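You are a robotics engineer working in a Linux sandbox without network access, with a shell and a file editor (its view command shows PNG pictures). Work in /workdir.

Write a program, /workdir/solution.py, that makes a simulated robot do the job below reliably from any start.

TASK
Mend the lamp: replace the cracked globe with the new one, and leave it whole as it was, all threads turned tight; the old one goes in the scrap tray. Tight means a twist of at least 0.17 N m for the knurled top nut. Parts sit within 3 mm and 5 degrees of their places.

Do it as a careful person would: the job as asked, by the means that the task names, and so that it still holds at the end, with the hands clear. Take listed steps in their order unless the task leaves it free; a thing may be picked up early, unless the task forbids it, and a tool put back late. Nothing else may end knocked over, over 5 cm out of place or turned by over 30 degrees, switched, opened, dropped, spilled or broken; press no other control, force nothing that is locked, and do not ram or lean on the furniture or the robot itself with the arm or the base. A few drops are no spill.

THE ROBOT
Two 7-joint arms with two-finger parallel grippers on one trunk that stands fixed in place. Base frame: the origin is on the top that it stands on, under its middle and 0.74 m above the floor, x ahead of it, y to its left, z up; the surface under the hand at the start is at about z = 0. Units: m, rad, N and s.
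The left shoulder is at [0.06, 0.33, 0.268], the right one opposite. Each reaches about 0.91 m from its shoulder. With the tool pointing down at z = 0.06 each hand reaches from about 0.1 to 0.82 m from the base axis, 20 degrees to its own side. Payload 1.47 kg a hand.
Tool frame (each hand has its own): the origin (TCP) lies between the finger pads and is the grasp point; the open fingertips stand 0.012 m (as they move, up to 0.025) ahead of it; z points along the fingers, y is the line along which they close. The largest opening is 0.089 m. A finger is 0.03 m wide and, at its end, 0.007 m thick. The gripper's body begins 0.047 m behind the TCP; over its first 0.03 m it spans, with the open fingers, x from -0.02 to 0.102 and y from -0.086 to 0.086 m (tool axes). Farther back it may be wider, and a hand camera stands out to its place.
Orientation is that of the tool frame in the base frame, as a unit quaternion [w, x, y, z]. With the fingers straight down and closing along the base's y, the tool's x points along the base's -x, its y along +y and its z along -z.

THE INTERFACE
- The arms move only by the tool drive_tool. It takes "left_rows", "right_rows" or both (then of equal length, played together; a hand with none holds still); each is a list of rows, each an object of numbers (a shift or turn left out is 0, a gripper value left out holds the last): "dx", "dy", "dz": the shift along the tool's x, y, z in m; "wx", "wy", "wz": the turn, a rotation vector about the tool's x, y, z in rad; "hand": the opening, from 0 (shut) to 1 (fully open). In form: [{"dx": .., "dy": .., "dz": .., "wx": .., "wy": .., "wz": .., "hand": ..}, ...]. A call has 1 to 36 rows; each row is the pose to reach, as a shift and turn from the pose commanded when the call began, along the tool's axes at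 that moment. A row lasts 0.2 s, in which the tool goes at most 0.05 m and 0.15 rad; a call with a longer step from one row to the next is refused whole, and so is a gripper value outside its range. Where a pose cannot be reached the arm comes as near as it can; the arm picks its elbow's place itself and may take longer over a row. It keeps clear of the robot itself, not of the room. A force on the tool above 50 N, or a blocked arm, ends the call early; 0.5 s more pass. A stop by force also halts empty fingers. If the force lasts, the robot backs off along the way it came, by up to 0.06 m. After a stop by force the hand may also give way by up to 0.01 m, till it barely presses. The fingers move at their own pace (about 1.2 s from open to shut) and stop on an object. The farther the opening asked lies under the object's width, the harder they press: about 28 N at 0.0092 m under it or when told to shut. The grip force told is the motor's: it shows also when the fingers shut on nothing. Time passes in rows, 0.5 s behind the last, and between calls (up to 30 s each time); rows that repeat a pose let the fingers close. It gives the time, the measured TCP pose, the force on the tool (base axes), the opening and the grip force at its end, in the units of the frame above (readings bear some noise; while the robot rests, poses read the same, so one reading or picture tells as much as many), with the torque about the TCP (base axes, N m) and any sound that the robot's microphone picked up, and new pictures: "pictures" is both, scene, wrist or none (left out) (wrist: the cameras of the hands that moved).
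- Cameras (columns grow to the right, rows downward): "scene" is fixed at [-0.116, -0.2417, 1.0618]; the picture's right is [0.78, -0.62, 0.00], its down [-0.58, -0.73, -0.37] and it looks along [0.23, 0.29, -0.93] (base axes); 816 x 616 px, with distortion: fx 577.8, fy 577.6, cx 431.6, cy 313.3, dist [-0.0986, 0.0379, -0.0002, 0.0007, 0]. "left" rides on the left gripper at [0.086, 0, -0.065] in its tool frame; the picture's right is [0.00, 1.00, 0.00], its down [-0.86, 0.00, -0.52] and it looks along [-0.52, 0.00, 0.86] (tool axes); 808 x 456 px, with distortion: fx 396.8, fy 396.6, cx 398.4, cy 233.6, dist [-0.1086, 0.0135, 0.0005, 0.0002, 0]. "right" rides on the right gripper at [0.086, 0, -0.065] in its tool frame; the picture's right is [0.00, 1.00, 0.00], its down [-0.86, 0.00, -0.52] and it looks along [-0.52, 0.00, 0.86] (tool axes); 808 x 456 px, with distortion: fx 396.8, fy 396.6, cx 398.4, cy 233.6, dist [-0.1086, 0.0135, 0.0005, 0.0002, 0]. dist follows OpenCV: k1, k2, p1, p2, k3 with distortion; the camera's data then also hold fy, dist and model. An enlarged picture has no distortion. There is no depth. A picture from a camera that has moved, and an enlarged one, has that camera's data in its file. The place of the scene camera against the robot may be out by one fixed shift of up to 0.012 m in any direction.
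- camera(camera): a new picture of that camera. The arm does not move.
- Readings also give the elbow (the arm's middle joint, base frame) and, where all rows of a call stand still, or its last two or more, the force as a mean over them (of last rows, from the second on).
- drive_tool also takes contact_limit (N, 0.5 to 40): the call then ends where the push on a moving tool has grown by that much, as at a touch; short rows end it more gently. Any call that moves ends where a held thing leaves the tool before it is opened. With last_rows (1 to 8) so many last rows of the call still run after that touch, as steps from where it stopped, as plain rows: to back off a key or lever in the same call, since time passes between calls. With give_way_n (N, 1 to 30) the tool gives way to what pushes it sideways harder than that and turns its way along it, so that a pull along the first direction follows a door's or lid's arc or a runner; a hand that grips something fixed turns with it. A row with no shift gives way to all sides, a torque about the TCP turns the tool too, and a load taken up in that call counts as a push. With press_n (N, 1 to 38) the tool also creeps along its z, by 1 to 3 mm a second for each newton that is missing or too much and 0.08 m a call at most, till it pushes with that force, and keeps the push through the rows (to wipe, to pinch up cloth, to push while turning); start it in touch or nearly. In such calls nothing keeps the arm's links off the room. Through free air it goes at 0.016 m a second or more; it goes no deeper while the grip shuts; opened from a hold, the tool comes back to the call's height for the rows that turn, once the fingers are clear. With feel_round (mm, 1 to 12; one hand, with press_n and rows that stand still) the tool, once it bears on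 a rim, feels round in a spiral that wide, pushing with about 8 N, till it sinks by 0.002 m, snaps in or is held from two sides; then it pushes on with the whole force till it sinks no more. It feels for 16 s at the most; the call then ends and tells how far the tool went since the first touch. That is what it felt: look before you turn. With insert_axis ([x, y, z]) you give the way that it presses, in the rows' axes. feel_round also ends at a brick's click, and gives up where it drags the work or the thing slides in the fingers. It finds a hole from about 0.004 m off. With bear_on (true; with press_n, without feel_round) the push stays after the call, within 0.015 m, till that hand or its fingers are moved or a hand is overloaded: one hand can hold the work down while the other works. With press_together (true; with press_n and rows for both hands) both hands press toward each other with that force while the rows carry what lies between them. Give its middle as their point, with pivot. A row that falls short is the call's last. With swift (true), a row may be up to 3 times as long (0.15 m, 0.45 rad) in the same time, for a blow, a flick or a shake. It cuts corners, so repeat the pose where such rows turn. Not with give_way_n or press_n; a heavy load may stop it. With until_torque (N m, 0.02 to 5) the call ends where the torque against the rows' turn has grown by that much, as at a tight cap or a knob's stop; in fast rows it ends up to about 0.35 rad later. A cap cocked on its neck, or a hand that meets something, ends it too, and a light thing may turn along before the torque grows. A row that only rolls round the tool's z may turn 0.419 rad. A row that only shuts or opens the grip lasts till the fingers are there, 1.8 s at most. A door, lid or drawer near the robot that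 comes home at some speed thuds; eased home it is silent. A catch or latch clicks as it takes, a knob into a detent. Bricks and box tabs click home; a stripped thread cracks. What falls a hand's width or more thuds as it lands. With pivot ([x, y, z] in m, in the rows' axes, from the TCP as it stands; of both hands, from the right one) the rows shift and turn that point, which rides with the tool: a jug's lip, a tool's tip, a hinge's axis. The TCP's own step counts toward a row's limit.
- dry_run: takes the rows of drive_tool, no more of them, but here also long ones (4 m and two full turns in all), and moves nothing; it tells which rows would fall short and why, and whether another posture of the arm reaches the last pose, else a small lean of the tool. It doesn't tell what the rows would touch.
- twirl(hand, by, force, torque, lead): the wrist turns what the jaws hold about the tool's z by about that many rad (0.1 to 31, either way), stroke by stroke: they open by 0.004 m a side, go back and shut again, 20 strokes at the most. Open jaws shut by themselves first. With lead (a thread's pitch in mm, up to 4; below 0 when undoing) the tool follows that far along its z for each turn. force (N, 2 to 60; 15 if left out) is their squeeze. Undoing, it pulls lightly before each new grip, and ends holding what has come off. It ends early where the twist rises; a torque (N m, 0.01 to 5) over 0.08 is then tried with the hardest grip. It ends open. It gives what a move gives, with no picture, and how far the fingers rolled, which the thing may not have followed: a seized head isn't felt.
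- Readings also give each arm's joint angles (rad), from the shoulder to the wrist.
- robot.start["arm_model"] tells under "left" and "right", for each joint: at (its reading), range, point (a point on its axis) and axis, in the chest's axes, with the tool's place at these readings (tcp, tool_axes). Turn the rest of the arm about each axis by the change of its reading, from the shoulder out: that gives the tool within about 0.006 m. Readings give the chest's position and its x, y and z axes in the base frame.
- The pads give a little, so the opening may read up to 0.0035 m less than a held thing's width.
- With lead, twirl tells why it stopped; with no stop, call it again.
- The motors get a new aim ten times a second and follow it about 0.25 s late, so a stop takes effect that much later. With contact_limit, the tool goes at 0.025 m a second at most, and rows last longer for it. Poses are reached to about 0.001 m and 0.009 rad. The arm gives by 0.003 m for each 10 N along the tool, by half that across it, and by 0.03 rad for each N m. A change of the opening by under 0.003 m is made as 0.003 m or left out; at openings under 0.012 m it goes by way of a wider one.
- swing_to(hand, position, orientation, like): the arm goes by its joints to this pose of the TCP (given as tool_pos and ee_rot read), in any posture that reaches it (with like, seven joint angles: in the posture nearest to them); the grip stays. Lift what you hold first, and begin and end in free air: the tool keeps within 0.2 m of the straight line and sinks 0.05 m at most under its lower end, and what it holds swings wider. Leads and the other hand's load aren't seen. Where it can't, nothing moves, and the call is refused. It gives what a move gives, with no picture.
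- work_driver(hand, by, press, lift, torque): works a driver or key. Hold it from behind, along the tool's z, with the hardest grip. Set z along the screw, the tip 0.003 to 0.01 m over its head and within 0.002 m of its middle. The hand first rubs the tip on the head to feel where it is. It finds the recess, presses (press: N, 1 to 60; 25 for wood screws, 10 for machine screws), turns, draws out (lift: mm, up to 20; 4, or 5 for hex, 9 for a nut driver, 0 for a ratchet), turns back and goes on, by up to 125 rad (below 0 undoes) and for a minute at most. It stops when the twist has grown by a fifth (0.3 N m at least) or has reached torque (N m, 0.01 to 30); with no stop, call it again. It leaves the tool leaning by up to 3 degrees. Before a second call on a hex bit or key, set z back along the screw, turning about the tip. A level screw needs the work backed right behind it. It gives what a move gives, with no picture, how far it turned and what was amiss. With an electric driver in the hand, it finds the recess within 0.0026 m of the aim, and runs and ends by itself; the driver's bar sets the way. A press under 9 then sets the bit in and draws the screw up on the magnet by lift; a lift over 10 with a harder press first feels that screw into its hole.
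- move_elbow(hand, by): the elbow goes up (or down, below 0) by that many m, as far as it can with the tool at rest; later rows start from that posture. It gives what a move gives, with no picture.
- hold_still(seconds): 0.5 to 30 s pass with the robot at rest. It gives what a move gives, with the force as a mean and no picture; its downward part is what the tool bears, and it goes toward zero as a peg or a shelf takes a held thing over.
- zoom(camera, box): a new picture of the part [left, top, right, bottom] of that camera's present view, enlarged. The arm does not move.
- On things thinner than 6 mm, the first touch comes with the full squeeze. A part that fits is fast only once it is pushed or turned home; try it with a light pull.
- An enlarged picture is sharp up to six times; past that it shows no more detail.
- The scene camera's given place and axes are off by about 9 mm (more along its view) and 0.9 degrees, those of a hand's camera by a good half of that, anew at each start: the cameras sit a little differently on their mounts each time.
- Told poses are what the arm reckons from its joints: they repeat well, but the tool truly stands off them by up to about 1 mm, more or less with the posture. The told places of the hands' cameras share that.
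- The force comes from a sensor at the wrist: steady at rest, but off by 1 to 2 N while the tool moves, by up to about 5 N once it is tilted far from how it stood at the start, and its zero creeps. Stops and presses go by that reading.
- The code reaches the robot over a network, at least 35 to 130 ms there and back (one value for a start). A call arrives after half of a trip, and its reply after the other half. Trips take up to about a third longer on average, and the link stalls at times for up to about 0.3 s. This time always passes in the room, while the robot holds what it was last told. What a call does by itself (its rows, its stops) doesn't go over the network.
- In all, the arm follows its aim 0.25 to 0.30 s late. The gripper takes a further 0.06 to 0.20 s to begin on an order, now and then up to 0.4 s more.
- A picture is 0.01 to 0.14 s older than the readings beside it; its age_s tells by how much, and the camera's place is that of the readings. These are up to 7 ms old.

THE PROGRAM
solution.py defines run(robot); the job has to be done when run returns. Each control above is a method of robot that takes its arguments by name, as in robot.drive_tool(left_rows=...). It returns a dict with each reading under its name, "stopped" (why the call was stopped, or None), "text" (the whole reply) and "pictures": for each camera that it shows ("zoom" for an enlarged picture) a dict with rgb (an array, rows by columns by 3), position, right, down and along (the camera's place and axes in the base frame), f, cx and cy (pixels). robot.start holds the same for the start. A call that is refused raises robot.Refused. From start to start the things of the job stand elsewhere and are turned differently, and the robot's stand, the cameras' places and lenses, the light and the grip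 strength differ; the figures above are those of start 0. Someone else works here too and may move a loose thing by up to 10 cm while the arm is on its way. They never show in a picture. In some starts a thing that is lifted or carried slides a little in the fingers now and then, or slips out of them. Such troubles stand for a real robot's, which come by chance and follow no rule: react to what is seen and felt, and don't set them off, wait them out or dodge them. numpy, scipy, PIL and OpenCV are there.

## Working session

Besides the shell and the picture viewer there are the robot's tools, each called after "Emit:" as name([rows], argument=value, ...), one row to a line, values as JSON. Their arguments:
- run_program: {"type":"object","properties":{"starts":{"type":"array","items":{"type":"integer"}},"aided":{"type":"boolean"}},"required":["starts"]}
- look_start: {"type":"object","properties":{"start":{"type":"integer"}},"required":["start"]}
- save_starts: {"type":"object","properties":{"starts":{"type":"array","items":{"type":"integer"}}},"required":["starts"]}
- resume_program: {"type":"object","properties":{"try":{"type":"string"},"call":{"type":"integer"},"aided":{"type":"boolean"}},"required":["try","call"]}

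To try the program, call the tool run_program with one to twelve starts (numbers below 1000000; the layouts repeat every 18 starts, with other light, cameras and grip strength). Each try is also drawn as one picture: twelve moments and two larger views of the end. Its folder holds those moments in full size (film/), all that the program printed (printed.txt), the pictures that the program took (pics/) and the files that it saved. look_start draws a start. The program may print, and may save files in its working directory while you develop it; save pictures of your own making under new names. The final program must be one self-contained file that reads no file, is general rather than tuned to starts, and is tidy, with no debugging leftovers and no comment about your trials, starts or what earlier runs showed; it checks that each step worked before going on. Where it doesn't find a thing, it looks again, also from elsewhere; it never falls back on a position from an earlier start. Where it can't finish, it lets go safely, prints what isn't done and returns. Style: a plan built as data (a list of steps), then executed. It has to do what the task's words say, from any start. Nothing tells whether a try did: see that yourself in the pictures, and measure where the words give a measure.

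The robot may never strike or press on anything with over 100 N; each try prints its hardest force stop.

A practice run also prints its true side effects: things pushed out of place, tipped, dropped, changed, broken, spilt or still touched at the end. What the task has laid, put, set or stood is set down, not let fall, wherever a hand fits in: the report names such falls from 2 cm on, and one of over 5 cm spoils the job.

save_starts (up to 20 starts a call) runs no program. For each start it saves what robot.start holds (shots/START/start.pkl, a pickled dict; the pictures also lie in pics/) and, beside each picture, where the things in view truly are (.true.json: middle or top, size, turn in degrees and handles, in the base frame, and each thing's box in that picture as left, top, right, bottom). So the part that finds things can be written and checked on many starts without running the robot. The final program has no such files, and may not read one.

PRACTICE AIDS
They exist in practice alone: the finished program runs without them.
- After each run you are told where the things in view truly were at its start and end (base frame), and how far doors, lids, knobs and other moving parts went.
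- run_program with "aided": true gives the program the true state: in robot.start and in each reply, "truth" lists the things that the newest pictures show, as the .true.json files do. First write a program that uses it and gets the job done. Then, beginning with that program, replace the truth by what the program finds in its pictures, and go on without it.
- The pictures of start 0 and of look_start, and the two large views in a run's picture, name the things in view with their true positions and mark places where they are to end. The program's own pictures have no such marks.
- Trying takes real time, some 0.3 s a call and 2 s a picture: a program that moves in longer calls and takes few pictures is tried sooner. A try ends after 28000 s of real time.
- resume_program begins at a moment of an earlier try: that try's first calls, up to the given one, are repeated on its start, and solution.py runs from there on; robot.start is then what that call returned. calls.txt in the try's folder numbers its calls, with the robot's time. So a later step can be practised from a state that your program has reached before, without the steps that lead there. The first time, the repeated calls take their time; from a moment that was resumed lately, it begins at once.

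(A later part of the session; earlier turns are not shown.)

```bash
cd /workdir; cat src/j_work.py; cat dev/dbg.py; cat dev/lib.py; cat dev/a.py
```

```text
PROBES = [(0, 0)] + [0.0017 * CIRCLE[k] for k in (0, 7, 13, 10, 17, 3)]
TIGHT, TIGHT_ENOUGH = 0.235, 0.19
STROKES = (4.0, 3.0, 2.0)


class Job(Workshop):
    """The steps of the plan. Each can be begun again after a trouble, and goes on from how things stand."""

    def __init__(self, robot):
        super().__init__(robot)
        self.undone, self.nut_fast, self.last_arm = 0.0, True, None

    # ---- steps

    def survey(self):
        for name in ('lamp', 'tray', 'new globe'):
            if name not in self.things:
                self.hunt(name, [view for _, view in self.views])
        self.map_room()
        if not self.mounts:
            station = min((self.lamp_station(arm, 'top nut') for arm in self.arms), key=lambda s: s.cost)
            self.travel(station)
            self.sight(station.arm, 'lamp')
        self.set_scene_camera()

    def carry(self, name, goal):
        arm = next((arm for arm in self.arms if arm.load == name), None)
        if arm is None:
            station = self.station_to_take(name, goal)
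            arm = self.last_arm = station.arm
            self.take(station, name)
        if goal == 'bench':
            return self.set_aside(arm)
        station = self.goal_station(arm, name, goal)
        if station.cost > 150 + self.goal_station(self.other(arm), name, goal).cost:
            self.set_aside(arm, self.other(arm))
            raise Moved(f'the {name} is handed over')
        self.travel(station)
        if goal == 'tray':
            self.put_in_tray(arm)
        else:
            self.put_on_lamp(station)

    def tighten(self):
        station = min((self.lamp_station(arm, 'top nut', 1) for arm in self.arms), key=self.reluctance)
        arm = station.arm
        self.travel(station)
        self.sight(arm, 'lamp')
        self.come_round(arm, 'top nut', self.nut_on_lamp())
        self.screw_down(station)

    def clear_hands(self):
        for arm in self.arms:
            self.rise(arm)

    # ---- choosing

    def reluctance(self, station):
        return station.cost + 10 * (station.arm.side not in self.mounts) + 4 * (station.arm is not self.last_arm)

    def hand_with(self, name):
        part = PARTS[name]
        return np.vstack([finger_balls(part.opening), body_balls(part_at(name, part.grip * UP, -UP))])

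    def lamp_station(self, arm, name, way=-1, coming_from=None):
        part = PARTS[name]
        least = max(ROD_TIP + part.grip + 0.012, 0.28)
        return self.station(arm, self.things['lamp'].foot, part.seat + part.grip,
                            [TRAVEL_HEIGHT, (TRAVEL_HEIGHT + least) / 2, least], 'lamp',
                            way * np.array(STROKES) if name == 'top nut' else [0.0], self.hand_with(name), coming_from)

    def bench_station(self, arm, name, foot, target, coming_from=None):
        return self.station(arm, foot, foot[2] + PARTS[name].grip, [TRAVEL_HEIGHT, 0.26, 0.18], target, [0.0],
                            self.hand_with(name), coming_from)

    def goal_station(self, arm, name, goal, coming_from=None):
        if goal == 'lamp':
            return self.lamp_station(arm, name, 1, coming_from)
        return self.bench_station(arm, name, self.things['tray'].foot + TRAY_FLOOR * UP, 'tray', coming_from)

    def station_to_take(self, name, goal):
        """Chooses the arm that takes a part, with an eye to where the part is to go."""
        stations = [self.lamp_station(arm, name) if name in self.stack
                    else self.bench_station(arm, name, self.things[name].foot, name) for arm in self.arms]
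        onward = np.zeros(2) if goal == 'bench' else np.array(
            [self.goal_station(s.arm, name, goal, s.postures[0]).cost for s in stations])
        onward = np.minimum(onward, onward[::-1] + 150)
        return stations[np.argmin([self.reluctance(station) for station in stations] + onward)]

    def free_spot(self, arm, next_arm):
        """A station over bare bench for the held part, near the lamp and in good reach of both arms named."""
        ground, lamp, name = GRID[:, :, 0], self.things['lamp'], arm.load
        clearance = [np.linalg.norm(ground - thing.foot * [1, 1, 0], axis=2) - thing.radius for thing in self.things.values()]
        spare = np.min([self.room.bare] + clearance, 0) - PARTS[name].solid.radius
        distance = np.linalg.norm(ground - lamp.foot, axis=2)
        costs = strain(spare, 0.07) + 20 * abs(distance - 0.19) + strain(self.room.trust, 0.12) + BLOCKED * (spare < 0.015)
        for worker in {arm, next_arm}:
            costs += 100 * np.maximum(abs(np.linalg.norm(ground - worker.chain.base, axis=2) - 0.45) - 0.1, 0)
        best = np.inf, None, None
        for _ in range(8):
            cell = np.unravel_index(costs.argmin(), costs.shape)
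            if costs[cell] + 3 < best[0]:
                station = self.bench_station(arm, name, ground[cell], 'bench')
                cost = costs[cell] + station.cost
                if next_arm is not arm:
                    cost += self.bench_station(next_arm, name, ground[cell], 'bench').cost
                best = min(best, (cost, ground[cell], station), key=lambda choice: choice[0])
            costs[np.linalg.norm(ground - ground[cell], axis=2) < 0.06] += BLOCKED
        if best[0] >= BLOCKED:
            raise Trouble(f'there is no room for the {name}')
        return best[1:]

    def set_scene_camera(self):
        """Corrects the scene camera by the lamp, and places the tray and the new globe better with it."""
        view, lamp = self.look('scene'), self.things['lamp']
        seen = self.matches('lamp', [view], lamp.foot, 0.06)
        if seen:
            shift = view.pixels(seen[0].middle) - view.pixels(lamp.middle)
            self.mounts['scene'] = np.r_[0, 0, 0, shift[1] / view.f, -shift[0] / view.f, 0]
        self.views.append(('scene', view))
        for camera, view in self.views:
            view.remount(self.mounts.get(camera))
        for name in ('tray', 'new globe'):
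            seen = self.matches(name, [view for _, view in self.views], self.things[name].foot, 0.09)
            self.things[name] = seen[0] if seen else self.things[name]
        self.map_room()

    # ---- taking

    def take(self, station, name):
        arm, part, on_lamp = station.arm, PARTS[name], name in self.stack
        self.travel(station)
        top, home = arm.aim[0][2], 'lamp' if on_lamp else name
        self.sight(arm, home)
        arm.opening = part.opening
        arm.drive(self.things[home].foot + (on_lamp * part.seat + part.solid.height + 0.04) * UP)
        view = self.sight(arm, home)
        body = self.things[home]
        if on_lamp:
            body = self.nut_on_lamp() if name == 'top nut' else self.part_on_lamp(view, name, 0.001)
        self.come_round(arm, name, body)
        if on_lamp and name == 'top nut':
            body = self.unscrew(station)
        else:
            self.shut_on(arm, name)
        arm.hold(name, part_at(name, arm.pose[0] - part.grip * UP))
        if on_lamp:
            self.restack(self.stack[:-1])
            if arm.rise_to(min(top, arm.aim[0][2] + part.entry - part.seat + 0.005), step=0.005, contact_limit=7):
                raise Trouble(f'the {name} does not come off')
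        else:
            del self.things[name]
        arm.rise_to(top, step=0.03)

    def part_on_lamp(self, view, name, slack):
        lamp = self.things['lamp']
        expected = part_at(name, lamp.foot + PARTS[name].seat * UP)
        below = lamp_with(self.stack[:self.stack.index(name)], lamp.foot)
        body, _, found = fit([view], expected, [slack, slack, 0, 0, 0, 0], [below])
        return body if found > 0.4 else expected

    def nut_on_lamp(self):
        height = min(PARTS['top nut'].seat + THREAD_PITCH * self.undone / (2 * np.pi), THREAD_START)
        return part_at('top nut', self.things['lamp'].foot + height * UP)

    def come_round(self, arm, name, body):
        """Lowers the open fingers round a part."""
        arm.opening, grasp = PARTS[name].opening, body.foot + PARTS[name].grip * UP
        if arm.aim[0][2] > grasp[2] + 0.04 or np.linalg.norm((arm.aim[0] - grasp)[:2]) > 0.002:
            arm.drive(grasp + 0.03 * UP)
        if arm.drive(grasp, step=0.005, contact_limit=5):
            raise Trouble(f'the fingers met something on their way round the {name}')

    def shut_on(self, arm, name):
        arm.set_jaws(0.0)
        if abs(arm.width - PARTS[name].width) > 0.004:
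            raise Trouble(f'the fingers did not shut on the {name}')

    # ---- the nut

    def regrip(self, arm, back):
        """Lets go of the nut, rolls back, and grips it anew."""
        arm.set_jaws(0.035)
        arm.roll(back)
        axes = arm.aim[1]
        upright = turned(np.cross(axes[:, 2], -UP)) @ axes
        arm.drive(self.nut_on_lamp().foot + PARTS['top nut'].grip * UP, upright)
        zero = arm.reading('ft_torque')[2]
        self.shut_on(arm, 'top nut')
        return zero

    def comes_free(self, arm):
        """Pulls lightly at the gripped nut."""
        height = arm.aim[0][2]
        if not arm.rise_to(height + 0.009, step=0.001, contact_limit=7):
            return True
        arm.rise_to(height)
        return False

    def unscrew(self, station):
        """Turns the nut till it is off. The hand presses down as it turns, so that the lamp does not turn along."""
        arm, stroke = station.arm, abs(station.roll)
        self.shut_on(arm, 'top nut')
        while self.undone < 60:
            slowly = 0.6 if self.undone < 0.6 else 0.0
            if slowly:
                arm.roll(-slowly, step=0.05, pauses=3, press_n=8)
            arm.roll(slowly - stroke, step=0.3, pauses=1, press_n=5)
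            self.undone += stroke
            if self.undone > 34 and self.comes_free(arm):
                self.nut_fast, self.undone = False, 2 * np.pi * (THREAD_START - PARTS['top nut'].seat) / THREAD_PITCH
                return
            self.regrip(arm, stroke)
        raise Trouble('the top nut does not come off')

    def start_thread(self, station):
        """Turns the nut, which lies on the rod, till its thread holds."""
        arm = station.arm
        arm.roll(station.roll, step=0.3, pauses=2, press_n=4, until_torque=0.08)
        if self.comes_free(arm):
            raise Trouble('the thread did not take the top nut')
        self.undone -= station.roll

    def screw_down(self, station):
        """Runs the nut down in strokes, then draws it tight in small pressed steps, reading the twist."""
        arm, stroke, rolled = station.arm, station.roll, 0.0
        for _ in range(30):
            zero, start = self.regrip(arm, -rolled) if rolled else self.first_grip(arm), arm.aim[1]
            stopped = arm.roll(stroke, step=0.3 if self.undone > stroke + 7 else 0.14, pauses=2, press_n=6, until_torque=0.06)
            turn = start.T @ arm.aim[1]
            rolled = (np.arctan2(turn[1, 0], turn[0, 0]) + 1) % (2 * np.pi) - 1
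            self.undone = max(self.undone - rolled, 0.0)
            if stopped or arm.reading('ft_torque')[2] - zero > 0.07:
                break
        zero, twists = self.regrip(arm, -rolled), [0.0]
        while len(twists) < 14 and twists[-1] < TIGHT and (len(twists) < 5 or twists[-1] > twists[-4] + 0.01):
            arm.roll(0.08, step=0.04, pauses=2, press_n=8)
            twists.append(arm.reading('ft_torque')[2] - zero)
        arm.set_jaws(PARTS['top nut'].opening)
        if max(twists) < TIGHT_ENOUGH:
            raise Trouble('the top nut is not tight')
        self.undone = 0.0

    def first_grip(self, arm):
        zero = arm.reading('ft_torque')[2]
        self.shut_on(arm, 'top nut')
        return zero

    # ---- putting

    def see_load(self, arm, view):
        """Measures how the part sits in the fingers."""
        body, _, found = fit([view], arm.holding, [0.003, 0.0005, 0.003, 0.005, 0.04, 0], (), FIRST_FIT[1:], axes=arm.pose[1])
        if found > 0.35:
            arm.hold(arm.load, body)

    def bring_load(self, arm, foot, **options):
        """Moves the hand so that the held part stands upright with its foot there."""
        axes = arm.aim[1]
        lean = np.cross(axes @ arm.held.axis, UP)
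        axes = turned(lean) @ axes if np.linalg.norm(lean) > 0.02 else axes
        return arm.drive(foot + arm.held.height / 2 * UP - axes @ arm.held.middle, axes, **options)

    def lower_load(self, arm, foot, entry):
        """Lowers the held part till it touches; returns how far it then stands above the foot given."""
        if not self.bring_load(arm, np.r_[foot[:2], entry + 0.005], step=0.005, contact_limit=5):
            if not self.bring_load(arm, foot - 0.005 * UP, step=0.002, contact_limit=4):
                return -np.inf
        return arm.holding.middle[2] - arm.held.height / 2 - foot[2]

    def let_go(self, arm):
        name, body, arm.load = arm.load, arm.holding, None
        arm.set_jaws(PARTS[name].opening)
        return body

    def stand_on(self, arm, foot, above):
        """Sets the held part down on a level place, coming from the height above."""
        name, top = arm.load, arm.aim[0][2]
        self.bring_load(arm, foot + above * UP)
        if abs(self.lower_load(arm, foot, foot[2])) > 0.006:
            raise Trouble(f'the {name} does not come to stand where it should')
        self.things[name] = part_at(name, np.r_[self.let_go(arm).foot[:2], foot[2]])
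        arm.rise_to(top)

    def set_aside(self, arm, next_arm=None):
        spot, station = self.free_spot(arm, next_arm or arm)
        self.travel(station)
        self.see_load(arm, self.look(arm.side, arm.holding))
        self.stand_on(arm, spot, 0.025)

    def put_in_tray(self, arm):
        view = self.look(arm.side, self.things['tray'])
        self.see_load(arm, view)
        self.sight(arm, 'tray', view)
        self.stand_on(arm, self.things['tray'].foot + TRAY_FLOOR * UP, 0.05)

    def put_on_lamp(self, station):
        arm, name = station.arm, station.arm.load
        part, top = PARTS[name], arm.aim[0][2]
        seat = THREAD_START if name == 'top nut' else part.seat
        hover = min(ROD_TIP + 0.02, top - part.grip)
        self.bring_load(arm, self.things['lamp'].foot + hover * UP - part.solid.radius * arm.aim[1][:, 0])
        view = self.look(arm.side, self.things['lamp'])
        self.see_load(arm, view)
        self.sight(arm, 'lamp', view)
        centre = self.things['lamp'].foot
        self.bring_load(arm, centre + hover * UP)
        for probe in PROBES:
            foot = centre + np.r_[probe, seat]
            if self.lower_load(arm, foot, part.entry) < (0.002 if name == 'top nut' else 0.004):
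                break
            arm.rise_to(arm.aim[0][2] + 0.005)
        else:
            raise Trouble(f'the {name} does not go onto the lamp')
        if name == 'top nut':
            self.start_thread(station)
        self.let_go(arm)
        self.restack(self.stack + [name])
        arm.rise_to(top)

    # ---- after a trouble

    def recover(self, trouble):
        for arm in self.arms:
            if isinstance(trouble, Slipped) and arm.load and arm.width < 0.6 * PARTS[arm.load].width:
                self.things[arm.load], arm.load = part_at(arm.load, arm.holding.foot * [1, 1, 0]), None
            if not arm.load and arm.opening == 0:
                arm.set_jaws(min(arm.width + 0.02, FULL_OPENING))
            self.rise(arm)


PLAN = [
    ('find the lamp, the scrap tray and the new globe', Job.survey),
    ('unscrew the top nut and set it aside', Job.carry, 'top nut', 'bench'),
    ('set the cowl aside', Job.carry, 'cowl', 'bench'),
    ('set the shade aside', Job.carry, 'shade', 'bench'),
    ('put the cracked globe in the scrap tray', Job.carry, 'cracked globe', 'tray'),
    ('fit the new globe', Job.carry, 'new globe', 'lamp'),
    ('put the shade back', Job.carry, 'shade', 'lamp'),
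    ('put the cowl back', Job.carry, 'cowl', 'lamp'),
    ('start the top nut on its thread', Job.carry, 'top nut', 'lamp'),
    ('turn the top nut tight', Job.tighten),
    ('take the hands clear', Job.clear_hands),
]


def run(robot):
    job = Job(robot)
    for number, (title, step, *arguments) in enumerate(PLAN):
        for _ in range(8):
            try:
                step(job, *arguments)
                break
            except Trouble as trouble:
                print(f'{title}: {trouble}')
                job.recover(trouble)
        else:
            print('Not done:', '; '.join(entry[0] for entry in PLAN[number:]))
            return
    print('The lamp is mended.')


# ================================================================ DEV ONLY
import pickle, time, traceback
np.set_printoptions(precision=4, suppress=True, linewidth=200)
_S = {'n': 0, 'truth': {}, 'pic': 0, 't': 0}
def _v(x, k=1e3, p=1): return '[' + ' '.join(f'%.{p}f' % (k * a) for a in np.ravel(x)) + ']'
_short = {'new globe': 'new', 'lamp shade': 'shade', 'vent cowl': 'cowl', 'knurled top nut': 'nut', 'cracked globe': 'old', 'scrap tray': 'tray', 'lamp leaflet': 'leaf', 'lamp tank': 'tank'}
class _Proxy:
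    def __init__(s, r): s.r = r; s.start = r.start; s.Refused = r.Refused; s.truth(r.start)
    def truth(s, rep):
        out = ''
        for t in rep.get('truth') or []:
            if 'centre' not in t: continue
            n = _short.get(t['name'], t['name']); new = (t['centre'], t['yaw'], t['tilt']); old = _S['truth'].get(n)
            if old is None or np.abs(np.subtract(new[0], old[0])).max() > 0.0015 or abs(new[2] - old[2]) > 1 or (n in ('tank', 'tray', 'leaf') and abs(new[1] - old[1]) > 1):
                out += f' <{n} {_v(new[0], p=0)} y{new[1]:.0f} t{new[2]}>'; _S['truth'][n] = new
        return out
    def __getattr__(s, name):
        def f(**kw):
            try: rep = getattr(s.r, name)(**kw)
            except s.r.Refused as e: print('   REFUSED', name, e); raise
            _S['n'] += 1; _S['t'] = rep.get('time', _S['t']); _S['last'] = s.truth(rep)
            if name in ('camera', 'zoom'): print(f"  #{_S['n']} {name} {kw}{_S['last']}")
            return rep
        return f
_call = Arm.call
def _dcall(self, control, **kw):
    aim = self.aim if control == 'drive_tool' else (np.array(kw['position']), Rotation.from_quat(np.roll(kw['orientation'], -1)).as_matrix())
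    try: return _call(self, control, **kw)
    finally:
        p, R = self.pose; rows = kw.get(self.side + '_rows')
        opt = {k[:7]: v for k, v in kw.items() if k in ('contact_limit', 'press_n', 'until_torque')}
        extra = [l for l in self.readings['text'].split('\n') if any(w in l for w in ('sound', 'thud', 'click', 'crack', 'short', 'slid'))]
        print(f"  #{_S['n']} t{_S['t']:.0f} {self.side[0]} {'swing' if rows is None else 'rows%d wz%.2f' % (len(rows), rows[-1]['wz'])} {opt or ''} p{_v(p)} e{_v(p - aim[0])} r{_v(Rotation.from_matrix(R @ aim[1].T).as_rotvec(), p=0)} w{self.width * 1e3:.1f} F{_v(self.reading('ft_force'), 1)} T{self.reading('ft_torque')[2]:.2f} q{_v(self.posture, 1, 2)}"
              + (f" like{_v(kw['like'], 1, 2)}" if rows is None and np.abs(self.posture - kw['like']).max() > 0.05 else '') + (f" STOP {self.readings['stopped'][:150]}" if self.readings['stopped'] else '') + _S.get('last', ''), *extra)
Arm.call = _dcall
_fit = fit
_names = {id(TANK): 'lamp', id(NEW_GLOBE): 'new', id(OLD_GLOBE): 'old', id(SHADE): 'shade', id(COWL): 'cowl', id(NUT): 'nut', id(ROD): 'rod'}
def fit(views, body, slack, others=(), reaches=(8, 5, 2.5, 2, 1.5), mount=None, axes=np.eye(3)):
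    out = _fit(views, body, slack, others, reaches, mount, axes)
    print(f"    fit {_names[id(body.solids[0][0])]} v{[getattr(v, 'number', 0) for v in views]} foot{_v(out[0].foot)} d{_v((out[0].middle - body.middle) @ axes)} tilt{_v(out[0].axis[:2], p=0)} found {out[2]:.2f}" + (f' mount{_v(out[1])}' if mount is not None else ''))
    return out
_search = search
def search(views, bodies, reach):
    out = _search(views, bodies, reach)
    print(f"    search {type(bodies[0]).__name__ if isinstance(bodies[0], Tray) else _names[id(bodies[0].solids[0][0])]} v{[getattr(v, 'number', 0) for v in views]} {reach}:", *[f'{s:.2f}{_v(b.foot[:2], p=0)}' for s, b in out[:3]])
    return out
_look = Workshop.look
def _dlook(self, camera, focus=None, picture=None):
    picture = picture or self.robot.camera(camera=camera)['pictures'][camera]
    view = _look(self, camera, focus, picture); view.number = _S['pic']; _S['pic'] += 1
    pickle.dump(dict(picture=picture, camera=camera, mount=self.mounts.get(camera), clear=np.packbits(view.clear), roomy=np.packbits(view.roomy), stack=list(self.stack), call=_S['n'],
                     things={k: (b.foot, getattr(b, 'yaw', b.axis)) for k, b in self.things.items()}, truth=dict(_S['truth']),
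                     arms={a.side: (a.pose, a.width, a.posture, a.load, a.load and (a.held.foot, a.held.axis)) for a in self.arms}), open(f'view_{view.number:03d}.pkl', 'wb'))
    return view
Workshop.look = _dlook
def _trace(cls, name):
    f = getattr(cls, name)
    def g(self, *a, **k):
        print(f' {name}', *[x if isinstance(x, str) else f'{x.arm.side} cost {x.cost:.1f} roll {x.roll}' if isinstance(x, Station) else x.side if isinstance(x, Arm) else '' for x in a])
        return f(self, *a, **k)
    setattr(cls, name, g)
for _n in ('travel', 'hunt', 'calibrate', 'take', 'set_aside', 'put_in_tray', 'put_on_lamp', 'screw_down', 'unscrew', 'recover'): _trace(Job, _n)

import sys, types, os, copy
_mod = sys.modules['lampdev'] = types.ModuleType('lampdev')
for _c in (Job, Arm, Chain, Body, Tray, View, Room): _c.__module__ = 'lampdev'; setattr(_mod, _c.__name__, _c)
_solids = [TANK, GALLERY, ROD, NEW_GLOBE, OLD_GLOBE, SHADE, COWL, NUT]
class _P(pickle.Pickler):
    def persistent_id(s, o):
        if isinstance(o, _Proxy): return 'robot'
        if isinstance(o, Solid): return _solids.index(o)
def _dump(job, k):
    j = copy.copy(job); j.views = []
    for c, v in job.views:
        v = copy.copy(v); v.rgb = v.tones = None; v.colours = {WOOD: (v.colours[WOOD] > .5)}; j.views.append((c, v))
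    job.readings.pop('pictures', None)
    _P(open(f'state_{k}_call{_S["n"]}.pkl', 'wb')).dump((j, _S, k))
def _wrap(k, step):
    def g(job, *a):
        if _S.get('step') != k:
            _S['step'] = k; print(f'==== step {k} {PLAN[k - _S.get("skip", 0)][0]} at call {_S["n"]}')
            if k: _dump(job, k)
        return step(job, *a)
    return g
PLAN[:] = [(e[0], _wrap(k, e[1])) + e[2:] for k, e in enumerate(PLAN)]
_run = run
def run(robot):
    t = time.time(); proxy = _Proxy(robot)
    try:
        if 'arm_model' not in robot.start or robot.start['time'] > 0:
            class U(pickle.Unpickler):
                def persistent_load(s, i): return proxy if i == 'robot' else _solids[i]
            job, S, k = U(open(open('/workdir/dev/resume.txt').read().strip(), 'rb')).load()
            _S.update(S); _S['skip'] = k; _S['step'] = None; del PLAN[:k]
            Job.__new__ = lambda c, *a: job if a else object.__new__(c); Job.__init__ = lambda s, r: None
        _run(proxy)
    except Exception: print(traceback.format_exc())
    print('real', round(time.time() - t), 'cpu', round(time.process_time()), 'sim', _S['t'], 'pics', _S['pic'])
import sys,glob,json,os
exec(open('/workdir/final.py').read()); exec(open('/workdir/dev/dbg.py').read().split("_call = Arm.call")[0])
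import types
_mod = sys.modules['lampdev'] = types.ModuleType('lampdev')
for _c in (Job, Arm, Chain, Body, Tray, View, Room): _c.__module__ = 'lampdev'; setattr(_mod, _c.__name__, _c)
_solids = [TANK, GALLERY, ROD, NEW_GLOBE, OLD_GLOBE, SHADE, COWL, NUT]
def state(f):
    class U(pickle.Unpickler):
        def persistent_load(s, i): return None if i == 'robot' else _solids[i]
    return U(open(glob.glob(f)[0],'rb')).load()[0]
def view(run,n,mount='saved'):
    d=pickle.load(open(glob.glob(f'/workdir/runs/{run}*/view_{n:03d}.pkl')[0],'rb')); v=View(d['picture'],d['mount'] if isinstance(mount,str) else mount)
    for k in ('clear','roomy'): setattr(v,k,np.unpackbits(d[k])[:v.clear.size].reshape(v.clear.shape))
    v.d=d; v.number=n
    if d['camera']!='scene':
        v.pose,v.width,v.q,v.load,h=d['arms'][d['camera']]
        v.held=v.load and part_at(v.load,v.pose[0]+v.pose[1]@h[0],v.pose[1]@h[1])
    if 'lamp' in d['things']: v.lamp=lamp_with(d['stack'],d['things']['lamp'][0])
    return v
def draw(v,bodies=(),others=(),S=1,box=None):
    im=cv2.resize(np.clip(v.rgb,0,255).astype(np.uint8)[:,:,::-1],None,fx=S,fy=S,interpolation=cv2.INTER_CUBIC)
    cv2.drawContours(im,cv2.findContours(cv2.resize(v.clear,None,fx=S,fy=S,interpolation=0),cv2.RETR_LIST,1)[0],-1,(255,128,0),1)
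    for b in bodies:
        p,n,o,w=edge_offsets(v,b,[x for x in others if x is not b],1.5)
        for u,oo,ww in zip(v.pixels(p),o,w):
            cv2.circle(im,tuple(np.round(((u+.5)*S-.5)*8).astype(int)),8,(0,255,0) if abs(oo)<0.7 and ww>.3 else (0,0,255),-1,shift=3)
    im=im if box is None else im[box[1]*S:box[3]*S,box[0]*S:box[2]*S].copy()
    cv2.putText(im,str(v.number),(5,20),0,.7,(255,255,255),2); return im
def sheet(ims,cols,out='/workdir/dev/m.png'):
    H=max(i.shape[0] for i in ims); W=max(i.shape[1] for i in ims); S=np.zeros(((len(ims)+cols-1)//cols*H,cols*W,3),np.uint8)
    for k,i in enumerate(ims): S[k//cols*H:k//cols*H+i.shape[0],k%cols*W:k%cols*W+i.shape[1]]=i
    cv2.imwrite(out,S)
def topview(job,S=5):
    room=job.room; h=((room.clutter<0)*GRID[...,2]).max(2)
    im=np.zeros(h.shape+(3,),np.uint8); im[room.bare>0]=(40,90,130); im[h>0]=np.stack([h[h>0]*600+60]*3,-1); im[abs(room.trust-.02)<.008]=(0,200,200)
    im=cv2.resize(im,None,fx=S,fy=S,interpolation=0)
    P=lambda p: tuple(int(x) for x in ((np.array(p)[:2]-GRID[0,0,0,:2])/CELL*S+S/2)[::-1])
    for b in job.things.values(): cv2.circle(im,P(b.foot),int(b.radius/CELL*S),(0,255,0),1)
    for b in ([.06,.33],[.06,-.33],[0,0]): cv2.circle(im,P(b),int(.057/CELL*S),(255,0,0),1)
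    return im[15*S:110*S,20*S:140*S]
exec(open('/workdir/dev/lib.py').read())
job=state('/workdir/runs/014*/state_4*'); ims=[topview(job)]
for n in (9,12,18):
    v=view('014',n); b=fit([v],v.held,[0.003, 0.0005, 0.003, 0.005, 0.04, 0], (), FIRST_FIT[1:], axes=v.pose[1])[0]; ims.append(draw(v,[b],S=2,box=(280,190,580,480)))
sheet(ims,2)
```

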